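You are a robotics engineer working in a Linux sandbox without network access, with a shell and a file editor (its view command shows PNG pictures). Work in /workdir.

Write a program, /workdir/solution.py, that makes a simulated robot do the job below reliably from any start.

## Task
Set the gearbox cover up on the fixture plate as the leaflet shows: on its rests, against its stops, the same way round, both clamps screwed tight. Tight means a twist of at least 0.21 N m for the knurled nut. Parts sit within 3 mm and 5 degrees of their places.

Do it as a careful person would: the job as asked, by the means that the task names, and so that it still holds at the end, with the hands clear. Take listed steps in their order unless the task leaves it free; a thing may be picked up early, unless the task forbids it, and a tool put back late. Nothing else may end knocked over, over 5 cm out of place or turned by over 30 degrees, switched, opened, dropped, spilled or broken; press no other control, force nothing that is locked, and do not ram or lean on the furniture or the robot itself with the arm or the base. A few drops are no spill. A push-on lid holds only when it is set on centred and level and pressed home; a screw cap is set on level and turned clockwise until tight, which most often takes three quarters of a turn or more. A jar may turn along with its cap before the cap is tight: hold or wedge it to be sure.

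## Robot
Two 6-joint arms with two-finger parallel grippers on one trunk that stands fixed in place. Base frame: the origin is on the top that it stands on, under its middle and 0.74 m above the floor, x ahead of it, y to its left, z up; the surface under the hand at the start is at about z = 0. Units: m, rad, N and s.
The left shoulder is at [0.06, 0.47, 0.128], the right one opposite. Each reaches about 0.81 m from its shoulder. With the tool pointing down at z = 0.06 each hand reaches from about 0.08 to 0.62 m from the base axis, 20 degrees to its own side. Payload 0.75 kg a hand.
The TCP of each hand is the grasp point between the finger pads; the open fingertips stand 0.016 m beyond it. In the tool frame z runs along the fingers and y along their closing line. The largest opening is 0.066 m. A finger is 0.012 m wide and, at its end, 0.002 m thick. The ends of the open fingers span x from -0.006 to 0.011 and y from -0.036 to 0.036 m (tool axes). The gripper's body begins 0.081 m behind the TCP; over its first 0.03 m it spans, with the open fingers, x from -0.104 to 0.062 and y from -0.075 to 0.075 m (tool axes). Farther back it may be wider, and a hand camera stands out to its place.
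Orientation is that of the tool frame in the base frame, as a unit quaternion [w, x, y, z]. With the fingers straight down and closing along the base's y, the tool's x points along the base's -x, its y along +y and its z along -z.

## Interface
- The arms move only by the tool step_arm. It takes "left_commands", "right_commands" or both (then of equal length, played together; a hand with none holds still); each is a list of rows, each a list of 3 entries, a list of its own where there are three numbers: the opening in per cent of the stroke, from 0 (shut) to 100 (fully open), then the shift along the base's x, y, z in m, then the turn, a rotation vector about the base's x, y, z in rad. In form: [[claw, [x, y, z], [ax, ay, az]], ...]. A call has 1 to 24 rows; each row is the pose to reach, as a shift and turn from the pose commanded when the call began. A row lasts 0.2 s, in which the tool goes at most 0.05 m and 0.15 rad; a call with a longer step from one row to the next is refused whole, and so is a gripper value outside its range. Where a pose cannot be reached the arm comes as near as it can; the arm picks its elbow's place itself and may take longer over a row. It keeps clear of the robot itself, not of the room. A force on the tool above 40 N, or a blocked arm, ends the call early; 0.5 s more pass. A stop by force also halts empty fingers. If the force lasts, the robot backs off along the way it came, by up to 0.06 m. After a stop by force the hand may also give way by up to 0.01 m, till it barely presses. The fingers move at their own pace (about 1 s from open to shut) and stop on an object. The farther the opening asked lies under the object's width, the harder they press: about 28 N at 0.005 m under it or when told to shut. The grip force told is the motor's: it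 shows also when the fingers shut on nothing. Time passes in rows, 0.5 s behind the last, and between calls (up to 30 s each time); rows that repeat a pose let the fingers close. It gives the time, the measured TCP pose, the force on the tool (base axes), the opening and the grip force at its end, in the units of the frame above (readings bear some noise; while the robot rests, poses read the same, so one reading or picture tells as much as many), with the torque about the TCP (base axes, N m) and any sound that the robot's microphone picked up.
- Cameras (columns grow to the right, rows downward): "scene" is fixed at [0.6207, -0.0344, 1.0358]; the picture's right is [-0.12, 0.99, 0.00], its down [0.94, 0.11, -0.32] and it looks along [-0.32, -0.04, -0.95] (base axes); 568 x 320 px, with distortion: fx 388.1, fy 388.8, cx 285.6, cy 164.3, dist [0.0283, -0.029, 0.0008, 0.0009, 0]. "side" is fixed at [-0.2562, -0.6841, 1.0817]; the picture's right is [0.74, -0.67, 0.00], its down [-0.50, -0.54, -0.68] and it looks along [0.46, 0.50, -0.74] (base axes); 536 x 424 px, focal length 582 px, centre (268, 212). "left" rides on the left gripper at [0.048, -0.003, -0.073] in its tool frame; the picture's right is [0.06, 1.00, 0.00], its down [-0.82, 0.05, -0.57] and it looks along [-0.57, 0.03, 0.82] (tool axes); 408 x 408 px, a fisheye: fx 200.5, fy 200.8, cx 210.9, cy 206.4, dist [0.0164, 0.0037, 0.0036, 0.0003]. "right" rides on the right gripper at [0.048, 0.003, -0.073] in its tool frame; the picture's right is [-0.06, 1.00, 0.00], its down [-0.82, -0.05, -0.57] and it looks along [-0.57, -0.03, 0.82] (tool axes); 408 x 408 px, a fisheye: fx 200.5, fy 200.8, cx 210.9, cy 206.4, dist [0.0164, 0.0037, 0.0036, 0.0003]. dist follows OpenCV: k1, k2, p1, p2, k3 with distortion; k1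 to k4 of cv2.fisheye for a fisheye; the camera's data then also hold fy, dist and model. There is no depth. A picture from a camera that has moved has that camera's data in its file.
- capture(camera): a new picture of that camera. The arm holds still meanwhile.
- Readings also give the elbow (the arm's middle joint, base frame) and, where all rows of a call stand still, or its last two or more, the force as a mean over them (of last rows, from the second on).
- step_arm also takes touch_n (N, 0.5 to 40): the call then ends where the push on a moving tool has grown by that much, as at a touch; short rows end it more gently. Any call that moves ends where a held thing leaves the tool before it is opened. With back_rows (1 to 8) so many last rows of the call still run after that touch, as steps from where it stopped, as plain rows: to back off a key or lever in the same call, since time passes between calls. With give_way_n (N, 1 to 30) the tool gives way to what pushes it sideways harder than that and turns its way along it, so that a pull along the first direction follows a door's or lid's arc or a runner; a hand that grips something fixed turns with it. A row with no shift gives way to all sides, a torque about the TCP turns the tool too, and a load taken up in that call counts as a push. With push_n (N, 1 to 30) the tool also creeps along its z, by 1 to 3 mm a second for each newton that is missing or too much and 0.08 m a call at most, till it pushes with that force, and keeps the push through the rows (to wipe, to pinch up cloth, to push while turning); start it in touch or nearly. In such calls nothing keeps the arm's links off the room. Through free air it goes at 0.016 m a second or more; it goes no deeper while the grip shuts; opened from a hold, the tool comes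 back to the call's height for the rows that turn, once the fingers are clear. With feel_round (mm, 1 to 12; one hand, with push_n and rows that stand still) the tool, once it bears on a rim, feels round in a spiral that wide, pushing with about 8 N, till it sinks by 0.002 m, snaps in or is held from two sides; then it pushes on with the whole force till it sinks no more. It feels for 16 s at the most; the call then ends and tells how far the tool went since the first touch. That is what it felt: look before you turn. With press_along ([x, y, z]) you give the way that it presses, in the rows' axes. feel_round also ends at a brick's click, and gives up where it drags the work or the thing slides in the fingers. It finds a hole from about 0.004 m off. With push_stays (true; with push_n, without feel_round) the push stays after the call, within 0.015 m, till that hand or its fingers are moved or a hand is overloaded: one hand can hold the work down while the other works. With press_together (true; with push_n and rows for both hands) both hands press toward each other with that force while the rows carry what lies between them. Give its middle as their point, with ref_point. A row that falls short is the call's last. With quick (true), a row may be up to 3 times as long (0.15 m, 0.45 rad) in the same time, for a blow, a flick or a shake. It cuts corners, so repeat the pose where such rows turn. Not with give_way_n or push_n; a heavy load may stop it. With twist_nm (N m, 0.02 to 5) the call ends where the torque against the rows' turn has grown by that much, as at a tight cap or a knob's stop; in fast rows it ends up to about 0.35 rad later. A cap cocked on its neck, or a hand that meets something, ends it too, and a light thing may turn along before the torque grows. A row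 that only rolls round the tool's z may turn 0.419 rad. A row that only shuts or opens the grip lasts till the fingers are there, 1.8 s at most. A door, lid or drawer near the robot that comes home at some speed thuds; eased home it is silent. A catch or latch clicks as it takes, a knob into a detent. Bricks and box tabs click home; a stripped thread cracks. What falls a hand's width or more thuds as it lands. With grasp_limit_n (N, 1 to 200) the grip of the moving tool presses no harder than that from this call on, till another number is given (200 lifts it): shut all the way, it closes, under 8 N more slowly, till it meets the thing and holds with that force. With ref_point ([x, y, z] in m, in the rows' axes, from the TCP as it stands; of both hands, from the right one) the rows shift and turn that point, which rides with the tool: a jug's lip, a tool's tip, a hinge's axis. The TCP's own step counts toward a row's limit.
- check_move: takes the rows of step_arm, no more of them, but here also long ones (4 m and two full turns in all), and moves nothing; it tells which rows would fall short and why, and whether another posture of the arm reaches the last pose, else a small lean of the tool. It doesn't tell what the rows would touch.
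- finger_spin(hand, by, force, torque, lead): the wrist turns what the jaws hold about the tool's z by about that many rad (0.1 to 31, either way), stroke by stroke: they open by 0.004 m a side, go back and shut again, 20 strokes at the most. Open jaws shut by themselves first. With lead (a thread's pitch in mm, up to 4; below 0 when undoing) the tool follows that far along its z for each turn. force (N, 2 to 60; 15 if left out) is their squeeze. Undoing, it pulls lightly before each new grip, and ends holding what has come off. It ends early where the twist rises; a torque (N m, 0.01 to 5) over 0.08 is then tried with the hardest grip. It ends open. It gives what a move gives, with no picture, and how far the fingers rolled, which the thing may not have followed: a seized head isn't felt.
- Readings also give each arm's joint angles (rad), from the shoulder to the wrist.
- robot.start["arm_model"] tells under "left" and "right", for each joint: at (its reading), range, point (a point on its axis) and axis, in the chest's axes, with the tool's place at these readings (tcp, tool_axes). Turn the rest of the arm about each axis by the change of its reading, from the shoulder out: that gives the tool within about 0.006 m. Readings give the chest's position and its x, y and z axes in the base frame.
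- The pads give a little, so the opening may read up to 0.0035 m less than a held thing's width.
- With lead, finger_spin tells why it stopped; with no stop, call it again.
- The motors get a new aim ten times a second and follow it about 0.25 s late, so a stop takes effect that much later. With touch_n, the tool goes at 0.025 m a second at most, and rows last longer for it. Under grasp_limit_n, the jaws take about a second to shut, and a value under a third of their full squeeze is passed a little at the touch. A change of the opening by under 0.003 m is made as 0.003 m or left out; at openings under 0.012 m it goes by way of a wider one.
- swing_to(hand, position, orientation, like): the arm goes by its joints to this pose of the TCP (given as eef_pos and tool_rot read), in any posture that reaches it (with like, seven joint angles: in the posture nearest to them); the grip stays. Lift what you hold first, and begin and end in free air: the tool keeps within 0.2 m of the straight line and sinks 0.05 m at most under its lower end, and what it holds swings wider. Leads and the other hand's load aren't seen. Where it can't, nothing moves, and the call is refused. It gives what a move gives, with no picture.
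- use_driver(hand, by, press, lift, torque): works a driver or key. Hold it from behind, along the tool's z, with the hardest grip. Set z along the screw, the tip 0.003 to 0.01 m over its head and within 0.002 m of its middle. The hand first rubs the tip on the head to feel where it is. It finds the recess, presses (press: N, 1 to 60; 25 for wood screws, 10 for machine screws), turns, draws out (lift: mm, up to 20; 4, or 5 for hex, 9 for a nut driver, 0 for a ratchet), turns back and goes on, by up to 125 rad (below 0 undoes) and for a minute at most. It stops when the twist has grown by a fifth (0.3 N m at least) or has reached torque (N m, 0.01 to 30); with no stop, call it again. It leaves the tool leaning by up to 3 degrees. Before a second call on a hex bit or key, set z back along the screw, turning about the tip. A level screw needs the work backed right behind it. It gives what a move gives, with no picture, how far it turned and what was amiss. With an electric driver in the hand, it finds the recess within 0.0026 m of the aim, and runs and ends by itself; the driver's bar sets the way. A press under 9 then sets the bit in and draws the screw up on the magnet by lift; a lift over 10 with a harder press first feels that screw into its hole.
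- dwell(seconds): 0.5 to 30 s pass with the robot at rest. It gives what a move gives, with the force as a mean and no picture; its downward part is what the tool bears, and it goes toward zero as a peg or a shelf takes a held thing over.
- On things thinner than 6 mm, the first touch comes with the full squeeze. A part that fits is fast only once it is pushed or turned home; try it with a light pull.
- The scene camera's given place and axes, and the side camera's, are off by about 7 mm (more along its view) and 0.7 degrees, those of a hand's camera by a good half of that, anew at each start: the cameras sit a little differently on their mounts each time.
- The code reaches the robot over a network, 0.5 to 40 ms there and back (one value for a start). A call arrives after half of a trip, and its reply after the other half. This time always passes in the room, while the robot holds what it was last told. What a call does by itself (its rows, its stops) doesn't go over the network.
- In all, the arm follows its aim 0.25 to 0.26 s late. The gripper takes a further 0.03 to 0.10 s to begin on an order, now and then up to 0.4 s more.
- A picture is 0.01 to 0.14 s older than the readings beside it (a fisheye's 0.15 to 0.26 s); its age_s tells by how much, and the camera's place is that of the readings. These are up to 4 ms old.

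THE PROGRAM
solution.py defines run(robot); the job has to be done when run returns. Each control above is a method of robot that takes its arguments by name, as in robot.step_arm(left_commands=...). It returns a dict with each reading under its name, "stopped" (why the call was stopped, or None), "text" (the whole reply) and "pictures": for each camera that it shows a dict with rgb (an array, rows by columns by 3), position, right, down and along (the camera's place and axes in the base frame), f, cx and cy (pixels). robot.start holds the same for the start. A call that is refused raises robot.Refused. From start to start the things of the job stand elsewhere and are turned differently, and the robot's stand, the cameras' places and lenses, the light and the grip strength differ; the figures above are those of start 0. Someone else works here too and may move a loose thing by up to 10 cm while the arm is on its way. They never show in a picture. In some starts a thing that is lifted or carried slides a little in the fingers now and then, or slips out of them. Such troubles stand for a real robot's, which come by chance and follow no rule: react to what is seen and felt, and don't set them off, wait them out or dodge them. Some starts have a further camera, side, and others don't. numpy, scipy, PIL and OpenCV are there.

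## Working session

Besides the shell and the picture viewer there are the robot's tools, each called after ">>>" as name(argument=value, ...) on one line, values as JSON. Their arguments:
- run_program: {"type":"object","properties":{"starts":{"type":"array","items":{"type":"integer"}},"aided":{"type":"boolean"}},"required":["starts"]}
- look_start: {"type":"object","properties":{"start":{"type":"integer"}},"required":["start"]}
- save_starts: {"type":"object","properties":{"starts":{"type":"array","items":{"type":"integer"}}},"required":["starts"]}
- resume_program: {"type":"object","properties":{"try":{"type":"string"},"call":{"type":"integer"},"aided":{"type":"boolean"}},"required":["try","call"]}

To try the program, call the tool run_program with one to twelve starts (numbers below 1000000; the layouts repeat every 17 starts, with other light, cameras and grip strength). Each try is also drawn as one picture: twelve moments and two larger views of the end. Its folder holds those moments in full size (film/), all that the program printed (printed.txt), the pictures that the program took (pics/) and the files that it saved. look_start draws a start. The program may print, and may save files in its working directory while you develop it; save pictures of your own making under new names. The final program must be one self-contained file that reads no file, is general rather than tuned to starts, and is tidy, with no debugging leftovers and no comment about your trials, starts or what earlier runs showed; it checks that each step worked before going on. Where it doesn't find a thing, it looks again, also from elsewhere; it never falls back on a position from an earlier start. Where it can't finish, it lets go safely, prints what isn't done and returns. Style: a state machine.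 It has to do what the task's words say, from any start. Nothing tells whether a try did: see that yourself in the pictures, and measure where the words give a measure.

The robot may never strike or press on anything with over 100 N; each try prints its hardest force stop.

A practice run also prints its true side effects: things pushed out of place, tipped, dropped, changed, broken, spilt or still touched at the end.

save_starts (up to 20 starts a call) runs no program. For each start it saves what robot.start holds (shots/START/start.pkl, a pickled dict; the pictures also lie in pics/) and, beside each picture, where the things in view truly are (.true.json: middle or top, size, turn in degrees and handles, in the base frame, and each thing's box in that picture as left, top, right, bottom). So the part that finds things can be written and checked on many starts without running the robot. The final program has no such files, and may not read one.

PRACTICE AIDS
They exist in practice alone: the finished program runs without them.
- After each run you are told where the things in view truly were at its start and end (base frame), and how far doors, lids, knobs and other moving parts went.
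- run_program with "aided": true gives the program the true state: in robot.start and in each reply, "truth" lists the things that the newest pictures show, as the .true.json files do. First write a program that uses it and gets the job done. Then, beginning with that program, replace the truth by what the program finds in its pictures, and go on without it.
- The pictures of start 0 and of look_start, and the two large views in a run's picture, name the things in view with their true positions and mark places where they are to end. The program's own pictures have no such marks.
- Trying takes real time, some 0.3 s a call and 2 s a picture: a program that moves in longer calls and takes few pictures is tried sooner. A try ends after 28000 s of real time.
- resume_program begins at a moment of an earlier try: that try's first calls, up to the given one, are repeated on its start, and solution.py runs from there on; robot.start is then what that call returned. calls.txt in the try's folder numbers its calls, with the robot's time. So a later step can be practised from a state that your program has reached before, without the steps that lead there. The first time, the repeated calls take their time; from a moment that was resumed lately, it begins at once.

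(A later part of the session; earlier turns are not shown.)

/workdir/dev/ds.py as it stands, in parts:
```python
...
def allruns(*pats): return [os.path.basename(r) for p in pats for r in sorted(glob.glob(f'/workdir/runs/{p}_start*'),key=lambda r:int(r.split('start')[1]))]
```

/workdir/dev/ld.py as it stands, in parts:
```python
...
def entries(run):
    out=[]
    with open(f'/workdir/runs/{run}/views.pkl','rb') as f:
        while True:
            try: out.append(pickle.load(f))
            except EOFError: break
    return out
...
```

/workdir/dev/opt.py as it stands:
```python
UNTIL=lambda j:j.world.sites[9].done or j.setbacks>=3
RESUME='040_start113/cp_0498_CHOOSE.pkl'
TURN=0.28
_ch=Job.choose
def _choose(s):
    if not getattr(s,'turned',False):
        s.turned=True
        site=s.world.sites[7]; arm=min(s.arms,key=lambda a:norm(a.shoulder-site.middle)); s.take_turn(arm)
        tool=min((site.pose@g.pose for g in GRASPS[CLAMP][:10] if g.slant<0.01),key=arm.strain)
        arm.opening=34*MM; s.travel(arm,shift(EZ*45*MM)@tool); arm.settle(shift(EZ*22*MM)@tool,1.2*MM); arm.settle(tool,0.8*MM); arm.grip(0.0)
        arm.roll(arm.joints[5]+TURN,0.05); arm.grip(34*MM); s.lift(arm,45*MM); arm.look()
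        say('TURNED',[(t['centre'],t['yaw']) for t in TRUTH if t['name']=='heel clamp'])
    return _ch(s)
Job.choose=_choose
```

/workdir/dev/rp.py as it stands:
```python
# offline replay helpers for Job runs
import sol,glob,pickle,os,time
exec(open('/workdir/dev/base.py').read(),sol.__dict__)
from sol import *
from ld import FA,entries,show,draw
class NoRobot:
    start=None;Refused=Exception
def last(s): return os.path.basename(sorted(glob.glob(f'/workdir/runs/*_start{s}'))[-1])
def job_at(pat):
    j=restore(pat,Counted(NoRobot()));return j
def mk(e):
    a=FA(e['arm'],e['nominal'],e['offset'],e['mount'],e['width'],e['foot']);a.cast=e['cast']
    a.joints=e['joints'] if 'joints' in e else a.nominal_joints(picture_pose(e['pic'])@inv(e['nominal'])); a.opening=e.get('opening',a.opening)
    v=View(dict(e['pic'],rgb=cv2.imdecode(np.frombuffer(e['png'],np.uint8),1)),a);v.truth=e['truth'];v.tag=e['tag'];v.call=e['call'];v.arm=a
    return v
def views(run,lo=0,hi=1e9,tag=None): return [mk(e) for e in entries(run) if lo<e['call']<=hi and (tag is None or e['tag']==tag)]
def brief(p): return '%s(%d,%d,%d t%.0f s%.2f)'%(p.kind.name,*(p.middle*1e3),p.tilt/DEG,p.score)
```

>>> run_program(starts=[132,133,134,135])

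```text
start 132: the program ran to its end; ended at 1569 s after 809 calls; force stops 0; side effects: none; picture: runs/044_start132/film.png
truly, at the start (base frame, m): fixture plate middle [0.29, -0.103, 0.054], turned -173.0 degrees; rest button middle [0.324, 0.178, 0.025], turned 45.0 degrees; rest button middle [0.296, 0.232, 0.025], turned 97.0 degrees; rest button middle [0.277, 0.195, 0.026], turned -90.0 degrees; stop post middle [0.437, 0.019, 0.033], turned 168.0 degrees; stop post middle [0.26, 0.182, 0.021], turned 22.0 degrees; stop post middle [0.349, 0.218, 0.033], turned 75.0 degrees; cast gearbox cover middle [0.422, 0.14, 0.025], turned 93.0 degrees; heel clamp middle [0.38, -0.28, 0.041], turned -90.0 degrees; heel clamp middle [0.38, -0.36, 0.041], turned -90.0 degrees; knurled nut middle [0.272, -0.28, 0.02], turned -90.0 degrees; knurled nut middle [0.463, -0.335, 0.02], turned -157.0 degrees; measuring fixture kit board middle [0.322, -0.09, 0.012], turned -90.0 degrees; clamp holder middle [0.382, -0.32, 0.036], turned -90.0 degrees; red banana plug middle [0.202, 0.295, 0.006], turned -90.0 degrees; red test lead middle [0.356, 0.315, 0.003]
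truly, at the end (base frame, m): fixture plate middle [0.29, -0.103, 0.054], turned -173.0 degrees; rest button middle [0.292, -0.115, 0.037], turned 15.0 degrees; rest button middle [0.239, -0.097, 0.037], turned 111.0 degrees; rest button middle [0.338, -0.085, 0.037], turned -179.0 degrees; stop post middle [0.366, -0.106, 0.045], turned -162.0 degrees; stop post middle [0.245, -0.147, 0.045], turned 139.0 degrees; stop post middle [0.344, -0.135, 0.045], turned 61.0 degrees; cast gearbox cover middle [0.291, -0.103, 0.063], turned -173.0 degrees; heel clamp middle [0.236, -0.071, 0.055], turned -173.0 degrees; heel clamp middle [0.335, -0.058, 0.055], turned -173.0 degrees; knurled nut middle [0.236, -0.072, 0.083], turned -120.0 degrees; knurled nut middle [0.335, -0.06, 0.083], turned -150.0 degrees; yellow banana plug middle [0.202, 0.38, 0.006], turned -90.0 degrees; red banana plug middle [0.202, 0.335, 0.006], turned -90.0 degrees; yellow banana plug middle [0.202, 0.42, 0.006], turned -90.0 degrees; red banana plug middle [0.202, 0.295, 0.006], turned -90.0 degrees

start 133: the program ran to its end; ended at 2177 s after 1092 calls; force stops 0; side effects: none; picture: runs/044_start133/film.png
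truly, at the start (base frame, m): fixture plate middle [0.292, -0.09, 0.054], turned -90.0 degrees; rest button middle [0.296, 0.147, 0.025], turned 101.0 degrees; rest button middle [0.428, 0.251, 0.025], turned -62.0 degrees; rest button middle [0.327, 0.228, 0.025], turned 7.0 degrees; stop post middle [0.404, -0.169, 0.033], turned 131.0 degrees; stop post middle [0.492, 0.202, 0.021], turned 34.0 degrees; stop post middle [0.304, 0.181, 0.033], turned -103.0 degrees; cast gearbox cover middle [0.422, 0.14, 0.025], turned 93.0 degrees; heel clamp middle [0.38, -0.28, 0.041], turned -90.0 degrees; heel clamp middle [0.38, -0.36, 0.041], turned -90.0 degrees; knurled nut middle [0.347, -0.449, 0.012], turned -57.0 degrees; knurled nut middle [0.31, -0.338, 0.02], turned -77.0 degrees; measuring fixture kit board middle [0.322, -0.09, 0.012], turned -90.0 degrees; clamp holder middle [0.382, -0.32, 0.036], turned -90.0 degrees; red test lead middle [0.356, 0.315, 0.003]; leaflet middle [0.589, -0.05, 0.133], turned -90.0 degrees
truly, at the end (base frame, m): fixture plate middle [0.292, -0.09, 0.054], turned -90.0 degrees; rest button middle [0.279, -0.14, 0.037], turned 23.0 degrees; rest button middle [0.305, -0.09, 0.037], turned 131.0 degrees; stop post middle [0.305, -0.015, 0.045], turned 146.0 degrees; stop post middle [0.33, -0.14, 0.045], turned -75.0 degrees; stop post middle [0.33, -0.04, 0.045], turned -76.0 degrees; cast gearbox cover middle [0.293, -0.089, 0.063], turned -90.0 degrees; heel clamp middle [0.253, -0.04, 0.055], turned -90.0 degrees; heel clamp middle [0.253, -0.14, 0.055], turned -90.0 degrees; knurled nut middle [0.255, -0.14, 0.083], turned 44.0 degrees; knurled nut middle [0.255, -0.04, 0.083], turned -96.0 degrees; yellow banana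 plug middle [0.202, 0.38, 0.006], turned -90.0 degrees; red banana plug middle [0.202, 0.335, 0.006], turned -90.0 degrees; yellow banana plug middle [0.202, 0.42, 0.006], turned -90.0 degrees; red banana plug middle [0.202, 0.295, 0.006], turned -90.0 degrees; black banana plug middle [0.202, -0.475, 0.006], turned -90.0 degrees
CHOOSE: no rest is in sight
PICK: the right arm cannot follow a planned way

start 134: the program ran to its end; ended at 1456 s after 767 calls; force stops 0; side effects: none; picture: runs/044_start134/film.png
truly, at the start (base frame, m): fixture plate middle [0.342, -0.09, 0.054], turned -90.0 degrees; rest button middle [0.328, 0.213, 0.025], turned 76.0 degrees; rest button middle [0.41, 0.16, 0.025], turned -136.0 degrees; rest button middle [0.497, 0.238, 0.025], turned 122.0 degrees; stop post middle [0.455, -0.057, 0.033], turned 6.0 degrees; stop post middle [0.381, 0.244, 0.033], turned 140.0 degrees; stop post middle [0.42, 0.257, 0.033], turned 161.0 degrees; cast gearbox cover middle [0.472, 0.14, 0.025], turned 93.0 degrees; heel clamp middle [0.43, -0.28, 0.041], turned -90.0 degrees; heel clamp middle [0.43, -0.36, 0.041], turned -90.0 degrees; knurled nut middle [0.325, -0.375, 0.02], turned -104.0 degrees; knurled nut middle [0.385, -0.427, 0.02], turned -126.0 degrees; measuring fixture kit board middle [0.372, -0.09, 0.012], turned -90.0 degrees; red banana plug middle [0.252, 0.295, 0.006], turned -90.0 degrees; red test lead middle [0.406, 0.315, 0.003]; red banana plug middle [0.252, 0.335, 0.006], turned -90.0 degrees
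truly, at the end (base frame, m): fixture plate middle [0.342, -0.091, 0.054], turned -90.0 degrees; rest button middle [0.329, -0.04, 0.037], turned 166.0 degrees; rest button middle [0.329, -0.14, 0.037], turned 149.0 degrees; rest button middle [0.355, -0.09, 0.037], turned 77.0 degrees; stop post middle [0.355, -0.015, 0.045], turned 22.0 degrees; stop post middle [0.38, -0.141, 0.045], turned 100.0 degrees; stop post middle [0.38, -0.04, 0.045], turned -169.0 degrees; cast gearbox cover middle [0.343, -0.09, 0.063], turned -90.0 degrees; heel clamp middle [0.303, -0.041, 0.055], turned -90.0 degrees; heel clamp middle [0.303, -0.14, 0.055], turned -90.0 degrees; knurled nut middle [0.305, -0.141, 0.083], turned -89.0 degrees; knurled nut middle [0.305, -0.041, 0.083], turned -115.0 degrees; yellow banana plug middle [0.252, 0.38, 0.006], turned -90.0 degrees; red banana plug middle [0.252, 0.335, 0.006], turned -90.0 degrees; yellow banana plug middle [0.252, 0.42, 0.006], turned -90.0 degrees; red banana plug middle [0.252, 0.295, 0.006], turned -90.0 degrees

start 135: the program ran to its end; ended at 1545 s after 782 calls; force stops 0; side effects: none; picture: runs/044_start135/film.png
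truly, at the start (base frame, m): fixture plate middle [0.292, -0.09, 0.054], turned -90.0 degrees; rest button middle [0.269, 0.1, 0.025], turned 8.0 degrees; rest button middle [0.446, 0.243, 0.025], turned -155.0 degrees; rest button middle [0.299, 0.244, 0.025], turned -62.0 degrees; stop post middle [0.448, -0.129, 0.033], turned 155.0 degrees; stop post middle [0.363, 0.169, 0.022], turned 111.0 degrees; stop post middle [0.315, 0.157, 0.021], turned 114.0 degrees; cast gearbox cover middle [0.422, 0.14, 0.025], turned 93.0 degrees; heel clamp middle [0.38, -0.28, 0.041], turned -90.0 degrees; heel clamp middle [0.38, -0.36, 0.041], turned -90.0 degrees; knurled nut middle [0.272, -0.28, 0.02], turned -90.0 degrees; knurled nut middle [0.276, -0.449, 0.013], turned 1.0 degrees; clamp holder middle [0.382, -0.32, 0.036], turned -90.0 degrees; measuring fixture kit board middle [0.322, -0.09, 0.012], turned -90.0 degrees; red test lead middle [0.356, 0.315, 0.003]; red banana plug middle [0.202, 0.295, 0.006], turned -90.0 degrees
truly, at the end (base frame, m): fixture plate middle [0.292, -0.09, 0.054], turned -90.0 degrees; rest button middle [0.305, -0.09, 0.037], turned 23.0 degrees; rest button middle [0.28, -0.04, 0.037], turned -124.0 degrees; rest button middle [0.28, -0.14, 0.037], turned -166.0 degrees; stop post middle [0.305, -0.015, 0.045], turned 169.0 degrees; stop post middle [0.33, -0.14, 0.045], turned 24.0 degrees; stop post middle [0.33, -0.04, 0.045], turned -65.0 degrees; cast gearbox cover middle [0.293, -0.089, 0.063], turned -90.0 degrees; heel clamp middle [0.252, -0.141, 0.055], turned -90.0 degrees; heel clamp middle [0.253, -0.04, 0.055], turned -90.0 degrees; knurled nut middle [0.255, -0.04, 0.083], turned -146.0 degrees; knurled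 nut middle [0.255, -0.14, 0.083], turned 76.0 degrees; yellow banana plug middle [0.202, 0.38, 0.006], turned -90.0 degrees; red banana plug middle [0.202, 0.335, 0.006], turned -90.0 degrees; yellow banana plug middle [0.202, 0.42, 0.006], turned -90.0 degrees; red banana plug middle [0.202, 0.295, 0.006], turned -90.0 degrees
```

```bash
cd /workdir && md5sum solution.py runs/04[234]_*/solution.py | awk '{print $1}' | sort | uniq -c; for d in runs/04[34]_*; do echo "== $d"; cat $d/printed.txt; done; grep -n "def \(tighten\|screw\|run_down\|spin\|snug\)[a-z_]*" -r src; grep -n "TIGHT\|TWIST" -r src
```

```text
     18 53792a52c144477abf0e64926f382632
== runs/043_start127
== runs/043_start128
== runs/043_start129
== runs/043_start130
== runs/043_start131
== runs/044_start132
== runs/044_start133
CHOOSE: no rest is in sight
PICK: the right arm cannot follow a planned way
== runs/044_start134
== runs/044_start135
src/h_plan.py:74:def spins(kind, step):
src/i_job.py:581:    def tighten(self):
src/i_job.py:637:    def run_down(arm):
src/i_job.py:11:TIGHT_TORQUE = 0.33     # the same with a margin, which is given up bit by bit where the fingers slide first
src/i_job.py:34:    TIGHTEN = auto()
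src/i_job.py:306:            return State.ALIGN if self.site.kind is COVER else State.TIGHTEN
src/i_job.py:584:        arm, nut, torque, enough = self.reach_nut(-ROLL), site.part, 0.0, TIGHT_TORQUE
src/i_job.py:634:        return State.TIGHTEN
src/i_job.py:657:            if torque >= TIGHT_TORQUE or sliding or arm.width < 23.5 * MM:
```

```bash
cd /workdir && sed -n 8,13p src/i_job.py && sed -n 578,670p src/i_job.py && for s in 042_start121 042_start123 043_start127 044_start133; do echo $s; ls runs/$s/film | tr '\n' ' '; echo; done; ls runs/044_start133/pics | head -8; tail -30 runs/044_start133/calls.txt
```

```text
COVER_CONTACTS = np.array([[-65, 12.5, 0], [-50, 27, 0], [50, 27, 0]]) * MM   # with the end stop and the side stops
BEARING_TORQUE = 0.14   # tells that a nut has met its clamp
LEAST_TORQUE = 0.27     # the 0.21 N m asked for and the wrist's own friction
TIGHT_TORQUE = 0.33     # the same with a margin, which is given up bit by bit where the fingers slide first
ROLL = 2.7              # the last joint's swing to either side in a stroke
NUT_OPENING = 39 * MM
        if not Load(arm, NUT, GRASPS[NUT][0]).held:
            raise Setback("the fingers missed the nut on the stud")

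    def tighten(self):
        """Run a nut down in long strokes. Once it bears, draw it up till the wrist feels enough twist."""
        world, site = self.world, self.site
        arm, nut, torque, enough = self.reach_nut(-ROLL), site.part, 0.0, TIGHT_TORQUE
        world.loose.append(nut)
        site.part = None
        for _ in range(MOST_STROKES):
            bearing = torque >= BEARING_TORQUE
            self.shut_on_nut(arm, -ROLL, (7 if bearing else 8.5) * MM)
            torque = self.draw_up(arm) if bearing else self.run_down(arm)
            arm.grip(NUT_OPENING)
            if torque >= enough:
                break
            enough = max(LEAST_TORQUE, enough - 0.015 * bearing)
            self.lift(arm, 7 * MM)
            arm.roll(-ROLL, 0.4)
        else:
            raise Setback("the nut does not get tight")
        self.lift(arm, 35 * MM)
        views = self.look_round(arm, site.middle, 2)
        world.track_plate(views[-1])
        seen = refined(Thing(NUT, site.pose), views, SETTLED * 3)
        if not self.in_place(seen, site):
            raise Setback("the nut has not run down onto its clamp")
        nut.pose = seen.pose
        self.accept(nut, site)
        seat = self.clamp_site
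        turned = [Thing(CLAMP, seat.pose @ turn(EZ * angle * DEG)) for angle in range(-40, 41, 5)]
        clamp = max((refined(guess, views, SETTLED) for guess in turned), key=lambda fit: fit.score)
        site.done = self.in_place(clamp, seat)
        return State.CHOOSE if site.done else State.STRAIGHTEN

    @property
    def clamp_site(self):
        """The site of the clamp under the chosen nut."""
        return min((site for site in self.world.sites if site.kind is CLAMP),
                   key=lambda site: norm(site.middle - self.site.middle))

    def straighten(self):
        """Slacken the nut of a clamp that has turned, and square the clamp by shutting the fingers on its heel."""
        arm = self.reach_nut(ROLL)
        self.shut_on_nut(arm, ROLL, 7 * MM)
        arm.roll(0.0, 0.1)
        arm.grip(NUT_OPENING)
        self.lift(arm, 35 * MM)
        tool = min((self.clamp_site.pose @ grasp.pose for grasp in HEEL_GRASPS), key=arm.strain)
        arm.opening = 50 * MM
        self.travel(arm, shift(EZ * 40 * MM) @ tool)
        arm.settle(shift(EZ * 25 * MM) @ tool, 1.2 * MM)
        arm.settle(tool, 0.7 * MM)
        for opening in (0.0, 32 * MM):
            arm.grip(opening)
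        self.lift(arm, 35 * MM)
        return State.TIGHTEN

    @staticmethod
    def run_down(arm):
        """A long stroke on a nut, which ends where the nut begins to bear. Returns the twist met."""
        if arm.roll(ROLL, 0.23, twist_nm=BEARING_TORQUE):
            arm.relax()
            return BEARING_TORQUE
        return 0.0

    @staticmethod
    def draw_up(arm):
        """Turn a nut on in small steps, till it is tight or the fingers slide. Returns the twist reached.

        This does without a stop on torque, after which the wrist would swing back and undo the nut.
        Fingers that have shut on the nut's corners first slide onto its flats, where they hold best.
        """
        readings, torque = [0.0], 0.0
        for angle in np.arange(0.08 - ROLL, 2 - ROLL, 0.08):
            arm.roll(angle, 0.04)
            readings.append(arm.reading("moment")[2])
            torque = max(torque, np.mean(readings[-2:]))
            sliding = angle + ROLL > 0.9 and readings[-1] < torque - 0.15
            if torque >= TIGHT_TORQUE or sliding or arm.width < 23.5 * MM:
                break
        return torque

    def recover(self):
        """Get the hands clear. Go on with a part that is still held; else look at everything again."""
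        self.clear_hands()
        if not self.world.sites:
            return State.CALIBRATE
        if self.load:
            self.load.failures += 1
            self.sight_plate(self.load.arm.look())
            return State.CARRY
        arm = min(self.arms, key=lambda arm: norm(arm.shoulder - self.world.plate[:3, 3]))
042_start121
00_0s.png 01_43s.png 02_91s.png 03_136s.png 04_201s.png 05_359s.png 06_530s.png 07_791s.png 08_1103s.png 09_1321s.png 10_1566s.png 11_1775s.png 
042_start123
00_0s.png 01_45s.png 02_86s.png 03_145s.png 04_213s.png 05_351s.png 06_571s.png 07_814s.png 08_1066s.png 09_1315s.png 10_1537s.png 11_1787s.png 
043_start127
00_0s.png 01_38s.png 02_80s.png 03_126s.png 04_184s.png 05_324s.png 06_523s.png 07_726s.png 08_965s.png 09_1132s.png 10_1324s.png 11_1522s.png 
044_start133
00_0s.png 01_57s.png 02_101s.png 03_176s.png 04_312s.png 05_480s.png 06_771s.png 07_1006s.png 08_1251s.png 09_1538s.png 10_1810s.png 11_2177s.png 
000_left.json
000_left.png
000_right.json
000_right.png
000_scene.json
000_scene.png
000_side.json
000_side.png
1063 2133.7 s step_arm
1064 2134.8 s step_arm
1065 2135.9 s step_arm
1066 2139.2 s step_arm
1067 2140.1 s step_arm
1068 2141.0 s step_arm
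1069 2141.9 s step_arm
1070 2142.8 s step_arm
1071 2143.9 s step_arm
1072 2144.9 s step_arm
1073 2145.7 s swing_to
1074 2146.8 s step_arm
1075 2147.9 s step_arm
1076 2148.7 s step_arm
1077 2149.8 s step_arm
1078 2150.7 s step_arm
1079 2151.6 s step_arm
1080 2152.7 s step_arm
1081 2153.6 s step_arm
1082 2154.7 s step_arm
1083 2155.8 s step_arm
1084 2156.9 s step_arm
1085 2158.0 s step_arm
1086 2159.9 s step_arm
1087 2162.4 s step_arm
1088 2162.4 s capture
1089 2167.4 s step_arm
1090 2171.3 s step_arm
1091 2171.3 s capture
1092 2176.6 s step_arm
```

View /workdir/runs/044_start133/film.png

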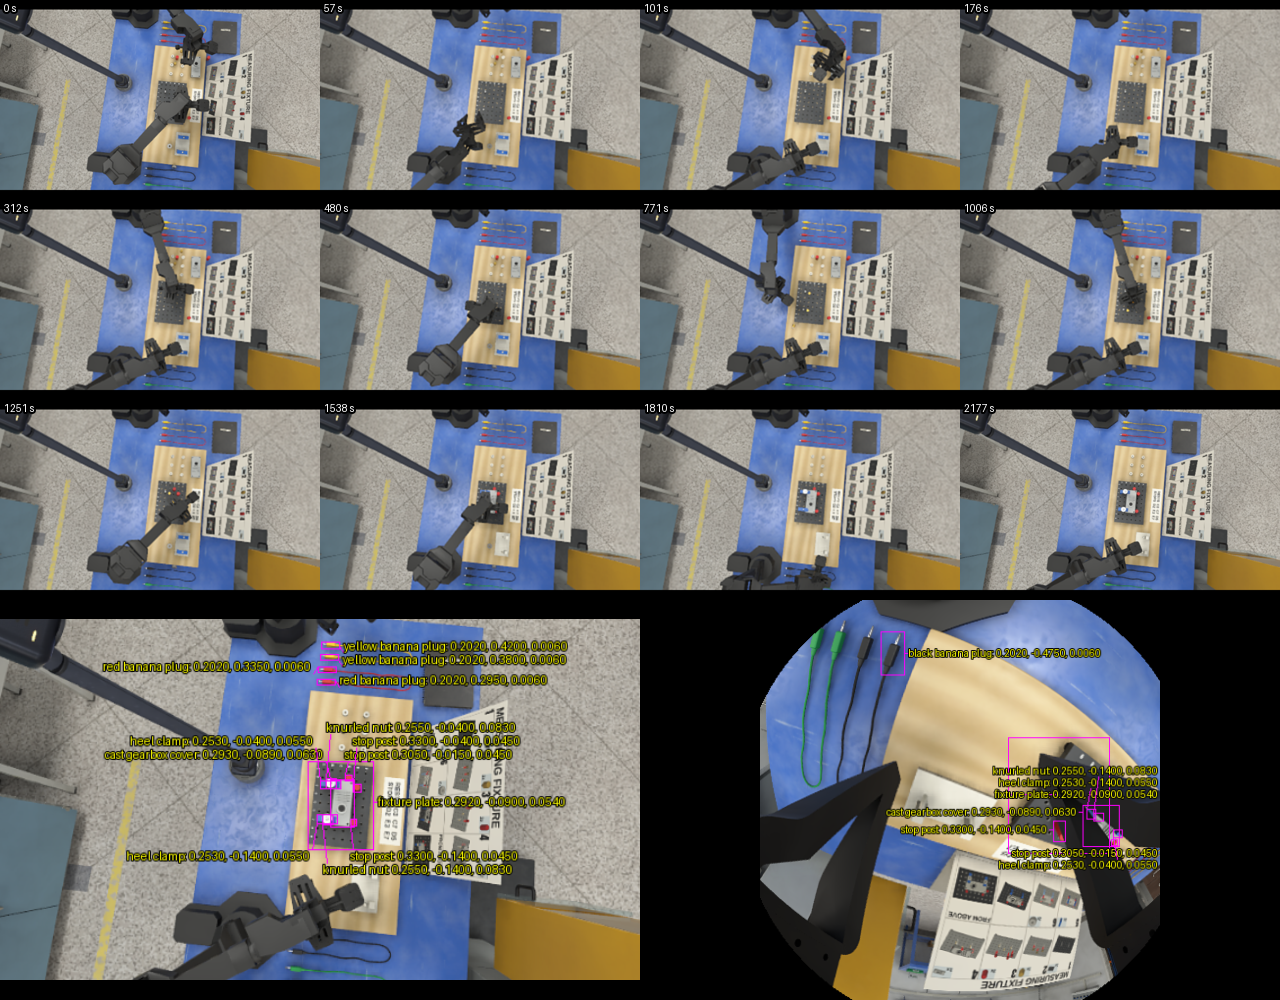

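```bash
cd /workdir && cat runs/044_start133/pics/$(ls runs/044_start133/pics | grep json | sed -n 40p); echo; cat > dev/t95.py <<'EOF'
import glob, json, cv2, numpy as np
runs = {'042_start121': (0.292, -0.09), '042_start123': (0.394, -0.042), '043_start127': (0.342, -0.04), '044_start133': (0.292, -0.09)}
rows = []
for run, (x, y) in runs.items():
    found = []
    for j in sorted(glob.glob(f'runs/{run}/pics/*.json')):
        if 'left' not in j and 'right' not in j: continue
        c = json.load(open(j))
        R = np.array([c['right'], c['down'], c['along']]); p = np.array(c['position'])
        g = np.stack(np.meshgrid(np.linspace(y + .11, y - .11, 300), np.linspace(x + .11, x - .11, 300)), -1)[..., ::-1]
        P = np.concatenate([g, np.full((300, 300, 1), .04)], -1)
        q = (P - p) @ R.T
        r = np.hypot(q[..., 0], q[..., 1]); th = np.arctan2(r, q[..., 2])
        u = c['cx'] + c['f'] * th * q[..., 0] / r; v = c['cy'] + c['f'] * th * q[..., 1] / r
        im = cv2.imread(j[:-5] + '.png')
        top = cv2.remap(im, u.astype('f'), v.astype('f'), cv2.INTER_LINEAR)
        h = cv2.cvtColor(top, cv2.COLOR_BGR2HSV)[50:250, 50:250]
        yellow = ((h[..., 0] > 18) & (h[..., 0] < 35) & (h[..., 1] > 150) & (h[..., 2] > 110)).astype('u1')
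        red = (((h[..., 0] < 8) | (h[..., 0] > 170)) & (h[..., 1] > 130) & (h[..., 2] > 80)).astype('u1')
        n = lambda m: int((cv2.connectedComponentsWithStats(m)[2][1:, 4] > 60).sum())
        if n(yellow) >= 3 and n(red) >= 2: found.append((j, top))
    print(run, [f[0].split('/')[-1] for f in found][-6:])
    pick = [found[i] for i in np.linspace(max(0, len(found) - 6), len(found) - 1, 3).astype(int)]
    for j, t in pick: cv2.putText(t, run[4:] + ' ' + j.split('/')[-1][:-5], (3, 14), 0, .45, (255, 255, 255))
    rows.append(np.vstack([t for _, t in pick]))
cv2.imwrite('v/rests_final.png', np.hstack(rows))
EOF
python dev/t95.py
```

```text
{"position": [0.3758, -0.3402, 0.2046], "right": [0.6625, 0.7489, 0.0144], "down": [0.6792, -0.6087, 0.4101], "along": [0.3158, -0.2619, -0.9119], "f": 200.5, "cx": 210.9, "cy": 206.4, "fy": 200.8, "dist": [0.0164, 0.0037, 0.0036, 0.0003], "model": "fisheye", "age_s": 0.234}
042_start121 []Traceback (most recent call last):
  File "/workdir/dev/t95.py", line 23, in <module>
    pick = [found[i] for i in np.linspace(max(0, len(found) - 6), len(found) - 1, 3).astype(int)]
            ~~~~~^^^
IndexError: list index out of range
```

```bash
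cd /workdir && sed -i 's/(h\[..., 0\] > 18) & (h\[..., 0\] < 35) & (h\[..., 1\] > 150) & (h\[..., 2\] > 110)/(h[..., 0] > 19) \& (h[..., 0] < 38) \& (h[..., 1] > 115) \& (h[..., 2] > 90)/; s/(h\[..., 0\] < 8) | (h\[..., 0\] > 170)) & (h\[..., 1\] > 130) & (h\[..., 2\] > 80)/(h[..., 0] < 10) | (h[..., 0] > 165)) \& (h[..., 1] > 100) \& (h[..., 2] > 60)/; s/> 60).sum/> 35).sum/; s/n(red) >= 2/n(red) >= 1/' dev/t95.py && python dev/t95.py
```

```text
042_start121 ['351_left.json', '362_right.json']
042_start123 ['493_right.json', '507_right.json']
043_start127 ['297_left.json', '363_left.json']
044_start133 ['595_left.json']
```

View /workdir/v/rests_final.png

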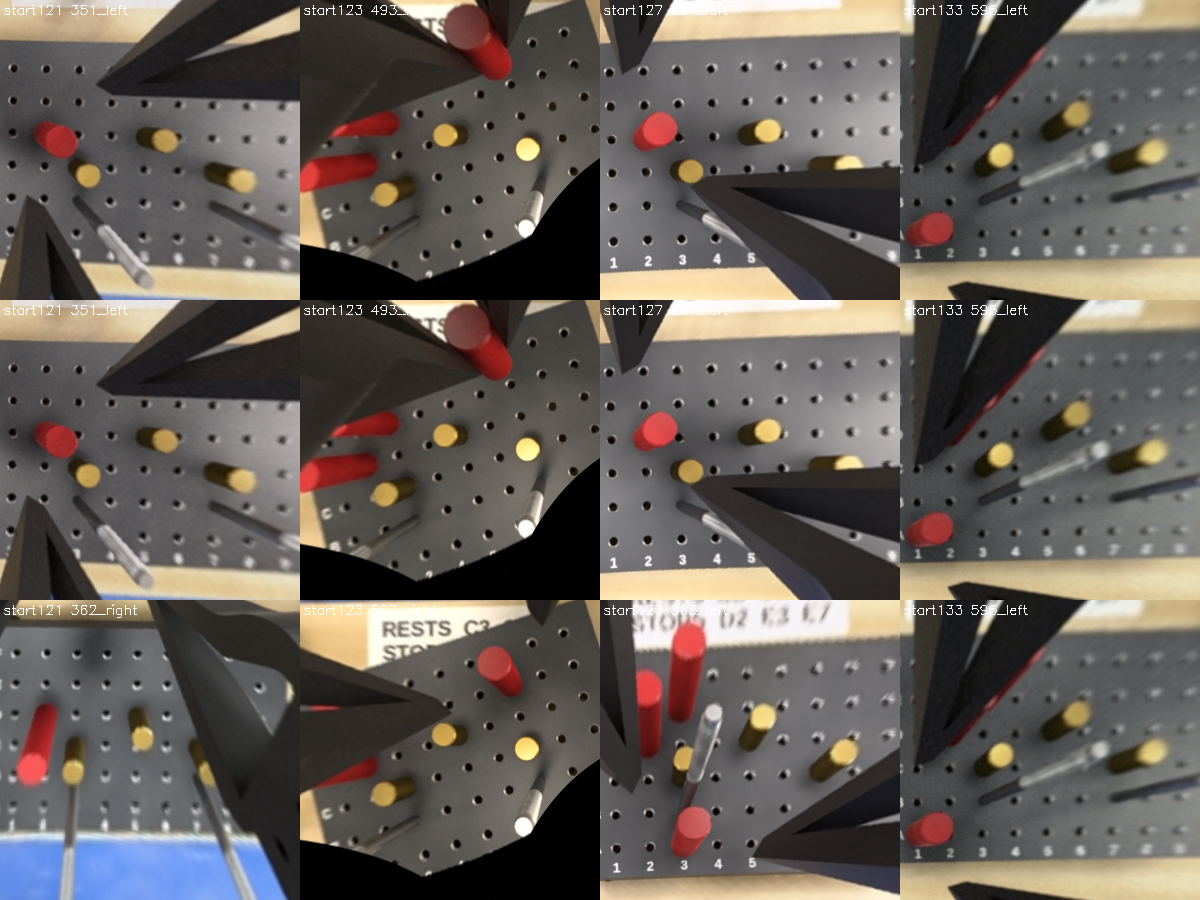

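```bash
cd /workdir && ls runs/040_start106 | head -30; cat dev/t90.py | head -30; ls dev | tr '\n' ' '; grep -n "def roll" -A28 src/*.py | cut -c1-150; awk '$2>560 && $2<900' runs/042_start123/calls.txt | awk '$4!="step_arm"' | tr '\n' ';' | cut -c1-2500
```

```text
calls.txt
cp_0000_CALIBRATE.pkl
cp_0048_SURVEY.pkl
cp_0093_CHOOSE.pkl
cp_0093_INSPECT.pkl
cp_0101_PICK.pkl
cp_0110_CARRY.pkl
cp_0110_PUT.pkl
cp_0121_CHECK.pkl
cp_0123_CHOOSE.pkl
cp_0123_INSPECT.pkl
cp_0129_PICK.pkl
cp_0137_CARRY.pkl
cp_0137_PUT.pkl
cp_0149_CHECK.pkl
cp_0151_CHOOSE.pkl
cp_0151_PICK.pkl
cp_0163_CARRY.pkl
cp_0163_PUT.pkl
cp_0178_CHECK.pkl
cp_0180_CHOOSE.pkl
cp_0180_INSPECT.pkl
cp_0189_PICK.pkl
cp_0198_CARRY.pkl
cp_0198_HAND_OVER.pkl
cp_0214_CARRY.pkl
cp_0214_PUT.pkl
cp_0226_CHECK.pkl
cp_0228_CHOOSE.pkl
cp_0228_INSPECT.pkl
import sys
from ds import *
for run in allruns(*sys.argv[1:]):
    E=entries(run); last={}
    for e in E:
        for t in e['truth'] or []:
            if t['name'] in NAMES:
                key=(t['name'],)+tuple(np.round(np.array(t['centre'])[:2]/.0125).astype(int))
                last[key]=(e['call'],t)
    mx=max(c for c,_ in last.values())
    out=[]
    for key,(c,t) in sorted(last.items()):
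        if c>mx-130 and t['centre'][2]>0.034: out.append(f"{NAMES[t['name']].name}:{t['centre'][2]*1000:.1f}/{t['tilt']}")
    print(run,' '.join(out))
print(t)
CAL.pkl base.py cal_004_start0.pkl cal_004_start13.pkl cal_004_start4.pkl ds.py e1.py e2.py e3.py e4.py e5.py ends.pkl inhand.pkl j.py k0.py k1.py k2.py lay.py ld.py o1 o2 opt.py pairs.pkl rp.py rr.py sight.pkl sil.pkl sol.py t1.py t10.py t11.py t12.py t13.py t14.py t15.py t16.py t17.py t18.py t19.py t2.py t20.py t21.py t22.py t23.py t24.py t25.py t26.py t27.py t28.py t29.py t3.py t30.py t31.py t32.py t33.py t34.py t35.py t36.py t37.py t38.py t39.py t4.py t40.py t41.py t42.py t43.py t44.py t45.py t46.py t47.py t48.py t49.py t5.py t50.py t51.py t52.py t53.py t54.py t55.py t56.py t6.py t60.py t61.py t62.py t63.py t64.py t65.py t66.py t67.py t68.py t69.py t7.py t70.py t71.py t72.py t73.py t74.py t75.py t76.py t77.py t78.py t79.py t8.py t80.py t81.py t82.py t83.py t84.py t9.py t90.py t91.py t92.py t93.py t94.py t95.py tq.py x1.py x2.py x3.py x4.py xall.py xkin.py xlib.py src/b_arm.py:242:    def roll(self, angle, pace, **options):
src/b_arm.py-243-        """Turn the last joint alone to an angle, by a pace per row. Tells of a stop."""
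src/b_arm.py-244-        while abs(angle - self.nominal_joints(self.aim)[5]) > 0.01:
src/b_arm.py-245-            left = angle - self.nominal_joints(self.aim)[5]
src/b_arm.py-246-            count = math.ceil(abs(left) / pace)
src/b_arm.py-247-            turns = np.outer(np.linspace(0, left, count + 1)[1:25], self.aim[:3, 2])
src/b_arm.py-248-            if self.send([np.r_[0, 0, 0, vector] for vector in turns], **options):
src/b_arm.py-249-                return self.link.readings["stopped"]
src/b_arm.py-250-        return None
src/b_arm.py-251-
src/b_arm.py-252-    def feel_round(self):
src/b_arm.py-253-        """Press the load down and feel round for the hole that it bears beside."""
src/b_arm.py-254-        self.send([np.zeros(6)] * 3, push_n=7, feel_round=4, press_along=[0, 0, -1])
src/b_arm.py-255-        self.relax()
src/b_arm.py-256-
src/b_arm.py-257-
216 572.2 s capture;224 579.8 s capture;227 599.3 s swing_to;231 610.3 s capture;235 617.9 s capture;236 619.9 s capture;238 624.8 s capture;240 627.8 s capture;242 630.0 s capture;244 633.6 s capture;246 636.4 s capture;248 640.2 s capture;252 652.3 s capture;254 655.9 s capture;256 659.9 s capture;258 662.7 s capture;261 668.8 s capture;263 671.8 s capture;265 675.0 s capture;268 682.6 s capture;270 685.6 s capture;272 690.0 s capture;276 729.8 s capture;278 734.2 s capture;281 742.0 s capture;283 772.4 s capture;289 778.1 s capture;294 808.7 s capture;296 810.6 s capture;297 810.7 s capture;303 816.8 s capture;310 838.5 s capture;317 855.9 s swing_to;319 858.2 s swing_to;323 863.3 s capture;327 876.1 s capture;329 880.3 s capture;332 888.1 s capture;
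```

```bash
cd /workdir && cat build.py; cat mk.sh; cat lg.sh; ls runs/042_start123/pics | grep png | tr '\n' ' ' | cut -c1-3200
```

```text
import sys,glob
# build.py [extra files...] : solution.py = src/*.py + extras ; also dev/sol.py (importable)
core=''.join(open(f).read() for f in sorted(glob.glob('/workdir/src/*.py')))
open('/workdir/dev/sol.py','w').write(core)
if len(sys.argv)>1 and sys.argv[1]=='-': sys.exit()
open('/workdir/solution.py','w').write(core+''.join('\n\n'+open(f).read() for f in sys.argv[1:]))
#!/bin/bash
# mk.sh [python lines...] : dev build with options
cd /workdir; printf '%s\n' "$@" > dev/opt.py; python build.py dev/base.py dev/j.py dev/opt.py; python -m py_compile solution.py; rm -rf __pycache__/solution*
#!/bin/bash
# lg.sh run : short log
cd /workdir/runs; for r in "$@"; do for d in $r*; do echo "== $d"; cat $d/printed.txt | cut -c1-200 | head -20; grep -E "^#|feel|in place False" $d/log.txt | grep -vE "^#[0-9]+ (CARRY|CHECK|PUT|PICK|CHOOSE) [0-9]" | sed -E 's/ [0-9]+s cpu//' | cut -c1-${W:-130}; done; done
000_left.png 000_right.png 000_scene.png 000_side.png 003_right.png 011_right.png 013_right.png 016_right.png 018_right.png 021_right.png 023_right.png 027_right.png 030_right.png 032_right.png 035_right.png 039_left.png 042_left.png 046_left.png 049_left.png 051_left.png 054_left.png 058_left.png 061_left.png 063_left.png 066_left.png 072_left.png 073_right.png 076_left.png 078_left.png 080_left.png 083_left.png 085_left.png 089_left.png 094_left.png 099_right.png 101_right.png 104_right.png 106_right.png 108_right.png 115_right.png 117_right.png 120_right.png 122_right.png 127_left.png 129_left.png 133_left.png 136_left.png 142_left.png 146_left.png 165_left.png 168_left.png 170_left.png 172_left.png 175_left.png 182_left.png 187_left.png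 204_left.png 211_right.png 221_right.png 228_right.png 240_right.png 245_left.png 247_left.png 250_left.png 254_left.png 262_left.png 270_right.png 274_left.png 275_right.png 277_left.png 279_left.png 281_left.png 283_left.png 285_left.png 288_left.png 292_right.png 294_right.png 296_right.png 298_right.png 301_right.png 303_right.png 306_right.png 309_right.png 311_right.png 313_right.png 318_left.png 320_left.png 323_left.png 326_left.png 332_left.png 337_left.png 339_right.png 340_left.png 347_right.png 354_right.png 368_right.png 372_left.png 374_left.png 377_left.png 380_left.png 387_left.png 391_left.png 407_left.png 409_left.png 411_left.png 415_left.png 417_left.png 422_left.png 426_left.png 442_left.png 444_left.png 446_left.png 450_left.png 452_left.png 457_left.png 461_left.png 474_left.png 480_right.png 489_right.png 493_right.png 507_right.png 511_left.png 514_left.png 517_left.png 519_left.png 524_left.png 533_left.png 554_left.png 556_left.png 558_left.png 564_left.png 571_left.png 573_left.png 580_left.png 588_left.png 590_left.png 594_right.png 597_right.png 600_right.png 602_right.png 610_right.png 614_right.png 622_right.png 627_right.png 629_right.png 631_right.png 635_right.png 637_right.png 647_right.png 651_right.png 658_right.png 663_right.png 665_right.png 667_right.png 670_right.png 673_right.png 679_right.png 683_right.png 694_right.png 699_right.png 702_right.png 796_right.png 798_right.png 800_right.png 802_right.png 804_right.png 807_right.png 817_right.png 821_right.png 829_right.png 834_right.png 837_right.png 922_right.png 924_right.png 
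```

```bash
cd /workdir && cat dev/tq.py; cat dev/ds.py | head -40; python - <<'EOF'
import sys
sys.path.insert(0,'dev')
from ds import *
E=entries(allruns('040')[0]); e=E[-5]
print(len(E), {k:(type(v).__name__ if k in('truth','rgb','view') else str(v)[:120]) for k,v in e.items()})
EOF
ls runs/040_start106 | grep -v "^cp_"; grep -n "TIGHTEN" -A25 runs/040_start106/log.txt | sed -n 1,70p | cut -c1-200
python - <<'EOF'
import cv2, numpy as np
names="204_left 211_right 221_right 228_right 240_right 245_left 262_left 270_right 274_left 275_right 277_left 279_left 281_left 283_left 285_left 288_left 292_right 294_right".split()
ims=[]
for n in names:
    im=cv2.resize(cv2.imread(f'/workdir/runs/042_start123/pics/{n}.png'),(260,260)); cv2.putText(im,n,(3,14),0,.5,(0,255,255)); ims.append(im)
cv2.imwrite('/workdir/v/slip123.png',np.vstack([np.hstack(ims[i:i+6]) for i in (0,6,12)]))
EOF
```

```text
import sys,re
def replies(run):
    txt=open(f'/workdir/runs/{run}/replies.txt').read().split('\n'); out=[]
    for a,b in zip(txt[::2],txt[1::2]):
        R={}
        for f in b.split(' | '):
            if ':' in f:
                k,v=f.strip().split(':',1)
                try: R[k]=eval(v)
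                except Exception: R[k]=v
        out.append((int(a[1:].split()[0]),a,b,R))
    return out
if __name__=='__main__':
  for run in sys.argv[1:]:
    print(run); prev=None
    for n,a,b,R in replies(run):
        if 'twist_nm' in a:
            h='left' if 'left_commands' in a else 'right'; P=prev
            st=re.search(r'stopped in row (\d+)',b); rows=re.search(r"'(\d+) rows",a).group(1)
            if st or int(rows)<20: print(' ',n,rows,'stop',st and st.group(1),'q6 %.2f'%R[h+'_joint angles'][6],'Mz',P[h+'_moment'][2],'->',R[h+'_moment'][2],'F',R[h+'_contact_force'],'grip',R[h+'_gripper_force'],'w',R[h+'_width'],'moved',[round(1e3*(x-y),1) for x,y in zip(R[h+'_eef_pos'],P[h+'_eef_pos'])],R.get('sound',''))
        if R: prev=R
# dataset of surveys / inspections
from rp import *
def cps(run): return sorted((int(os.path.basename(f).split('_')[1]),os.path.basename(f)[8:-4],f.split('runs/')[1]) for f in sorted(glob.glob(f'/workdir/runs/{run}/cp_*.pkl'),key=os.path.getmtime))
def episodes(run,state,most=99):
    C=[(int(os.path.basename(f).split('_')[1]),os.path.basename(f)[8:-4],f.split('runs/')[1]) for f in sorted(glob.glob(f'/workdir/runs/{run}/cp_*.pkl'))]
    E=entries(run); n=0
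    for k,(c,name,f) in enumerate(C):
        if name!=state: continue
        later=[x for x in C if x[0]>c]
        if not later: continue
        es=[e for e in E if c<e['call']<=later[0][0] and e['tag']==state]
        if not es: continue
        j=job_at(f); a=job_at(later[0][2]); w=j.world
        if not hasattr(w,'anchor'): w.anchor=w.plate
        if not hasattr(j,'lost'): j.lost=False
        if w.board is None: w.board,w.holder,w.furniture,w.anchor=a.world.board,a.world.holder,a.world.furniture,w.plate
        if w.board is None or not hasattr(j,'frame'): continue
        T={}
        for e in es:
            for t in e['truth']:
                if t['name'] in NAMES: T[(t['name'],)+tuple(np.round(np.array(t['centre'])/.006))]=t
        truth=[]
        for t in T.values():
            p=carried(j.frame,t['centre'])
            if not any(k_ is NAMES[t['name']] and norm(p-q)<.006 for k_,q,_ in truth): truth.append((NAMES[t['name']],p,t['tilt']))
        yield c,j,es,truth
        n+=1
        if n>=most: return
def allruns(*pats): return [os.path.basename(r) for p in pats for r in sorted(glob.glob(f'/workdir/runs/{p}_start*'),key=lambda r:int(r.split('start')[1]))]
169 {'pic': "{'position': array([ 0.27, -0.12,  0.18]), 'right': array([-0.76,  0.65, -0.01]), 'down': array([0.52, 0.62, 0.59]), 'al", 'png': "b'\\x89PNG\\r\\n\\x1a\\n\\x00\\x00\\x00\\rIHDR\\x00\\x00\\x01\\x98\\x00\\x00\\x01\\x98\\x08\\x02\\x00\\x00\\x00\\xf0Yc\\x02\\x00\\x00 \\x00IDATx\\x0", 'arm': 'right', 'width': '0.0251', 'offset': '[-0.    0.01 -0.    0.02  0.01 -0.13]', 'foot': '[[ 1.    0.   -0.01  0.01]\n [-0.    1.   -0.01  0.  ]\n [ 0.01  0.01  1.    0.  ]\n [ 0.    0.    0.    1.  ]]', 'mount': '[[-0.06 -0.81 -0.58  0.05]\n [ 1.   -0.05 -0.02  0.  ]\n [-0.01 -0.58  0.81 -0.07]\n [ 0.    0.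    0.    1.  ]]', 'nominal': '[[-0.06 -0.82 -0.57  0.05]\n [ 1.   -0.05 -0.03  0.  ]\n [ 0.   -0.58  0.82 -0.07]\n [ 0.    0.    0.    1.  ]]', 'truth': 'list', 'tag': 'PUT', 'cast': '[ 0.02 -0.03]', 'call': '729', 'joints': '[ 1.01  0.36  1.49 -0.02  1.27  0.09]', 'opening': '0.0'}
calls.txt
film
film.png
log.txt
pics
printed.txt
replies.txt
solution.py
views.pkl
317:#505 TIGHTEN 1s cpu t=1229 
318-    #599 plate [-0.5, -0.4, -0.2]
319-    #599+1 settle [-0.6, 0.6, -0.6, -0.1, 0.2, -0.1]
320-    #600+4 settle [0.1, -0.8, 0.1, -0.1, -0.1, 0.0]
321-    #604+1 grip left 0 -> 26.0 
322-    #607+1 grip left 39 -> 39.1 
323-    #610+1 settle [0.3, -0.3, 0.9, 0.1, -0.0, 0.2]
324-    #611+2 settle [0.1, 0.2, -0.9, 0.1, 0.0, 0.2]
325-    #613+1 grip left 0 -> 17.1 
326-    #614+1 grip left 32 -> 32.1 
327-#596 STRAIGHTEN 0s cpu t=1266 
328-    #619 plate [0.5, -0.3, 0.0]
329-    #619+1 settle [-0.5, 0.5, 1.2, 0.0, -0.1, -0.1]
330-    #620+2 settle [0.3, -0.0, 1.1, -0.1, -0.1, 0.2]
331-    #622+1 grip left 0 -> 26.8 
332-    #623+1 roll -0.33 stopped in row 12 (left hand): the torque grew by the amount w26.8 [338.6, 1.2, 99.0]
333-    #625+1 grip left 39 -> 38.8 
334-    #628+1 settle [0.2, 0.4, -0.9, 0.2, 0.0, -0.1]
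335-    #629+1 grip left 0 -> 26.8 
336-    #639 draw_up 0.35 q6 -2.01 w25.1 grip 33
337-    #639+1 grip left 39 -> 39.0 
338-    #645 plate [-0.7, 0.7, 0.1]
339-    #645 in place True 0.71 [-0.1, 0.1, 0.8] tilt 0.8 
340-    #645 in place False 0.29 [0.7, 0.6, 0.3] tilt 0.1 yaw 0.1
341:#616 TIGHTEN 1s cpu t=1310 
342-    #648 plate [0.6, -0.5, -0.0]
343-    #648+1 settle [-0.2, -0.0, 2.1, 0.1, -0.1, -0.1]
344-    #649+3 settle [-0.0, 0.1, -0.3, -0.1, 0.1, 0.0]
345-    #652+1 grip left 0 -> 25.1 
346-    #655+1 grip left 39 -> 39.0 
347-    #658+1 settle [0.4, -0.6, 0.2, -0.0, -0.2, 0.4]
348-    #659+3 settle [0.6, 0.2, 0.6, -0.0, -0.1, 0.1]
349-    #662+1 grip left 0 -> 17.1 
350-    #663+1 grip left 32 -> 32.1 
351-#645 STRAIGHTEN 0s cpu t=1347 
352-    #668 plate [-0.3, 0.3, -0.1]
353-    #668+3 settle [0.5, -0.4, 1.5, -0.1, -0.0, -0.1]
354-    #671+4 settle [0.4, 0.0, -1.3, 0.2, 0.1, -0.2]
355-    #675+1 grip left 0 -> 26.8 
356-    #676+1 roll -0.39 stopped in row 11 (left hand): the torque grew by the amount w26.8 [338.8, 1.1, 102.7]
357-    #678+1 grip left 39 -> 38.8 
358-    #681+3 settle [-0.0, 0.5, 1.0, 0.0, 0.0, -0.0]
359-    #684+1 grip left 0 -> 26.8 
360-    #694 draw_up 0.34 q6 -2.01 w25.1 grip 33
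361-    #694+1 grip left 39 -> 39.0 
362-    #700 plate [-0.0, 0.4, 0.2]
363-    #700 in place True 0.72 [-0.1, -0.1, 0.9] tilt 0.8 
364-    #700 in place False 0.29 [0.8, -0.4, 0.2] tilt 0.2 yaw -2.0
365:#665 TIGHTEN 1s cpu t=1397 
366-    #703 plate [0.2, -0.7, -0.3]
367-    #703+3 settle [-0.5, -0.8, 1.3, -0.1, 0.0, -0.3]
368-    #706+2 settle [0.1, -0.7, 0.1, -0.2, -0.2, -0.1]
369-    #708+1 grip left 0 -> 24.9 
370-    #711+1 grip left 39 -> 39.0 
371-    #714+1 settle [0.0, 0.2, -1.4, -0.0, 0.1, -0.0]
372-    #715+1 settle [0.2, -0.1, 1.1, 0.2, 0.0, 0.2]
373-    #716+1 grip left 0 -> 17.1 
374-    #717+1 grip left 32 -> 32.1 
375-#700 STRAIGHTEN 0s cpu t=1432 
376-    #722 plate [0.7, -0.1, 0.2]
377-    #722+1 settle [-0.3, -0.7, 0.2, 0.1, -0.2, -0.1]
378-    #723+2 settle [-0.6, -0.1, -0.2, -0.1, 0.1, -0.0]
379-    #725+1 grip left 0 -> 26.8 
380-    #726+1 roll 0.02 stopped in row 14 (left hand): the torque grew by the amount w24.9 [337.8, 2.2, 101.1]
381-    #728+1 grip left 39 -> 39.0 
382-    #731+1 settle [-0.1, -0.2, 0.0, -0.1, -0.1, 0.1]
383-    #732+1 grip left 0 -> 26.8 
384-    #741 draw_up 0.34 q6 -2.09 w24.9 grip 33
385-    #741+1 grip left 39 -> 39.0 
386-    #747 plate [-0.7, 1.0, 0.2]
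```

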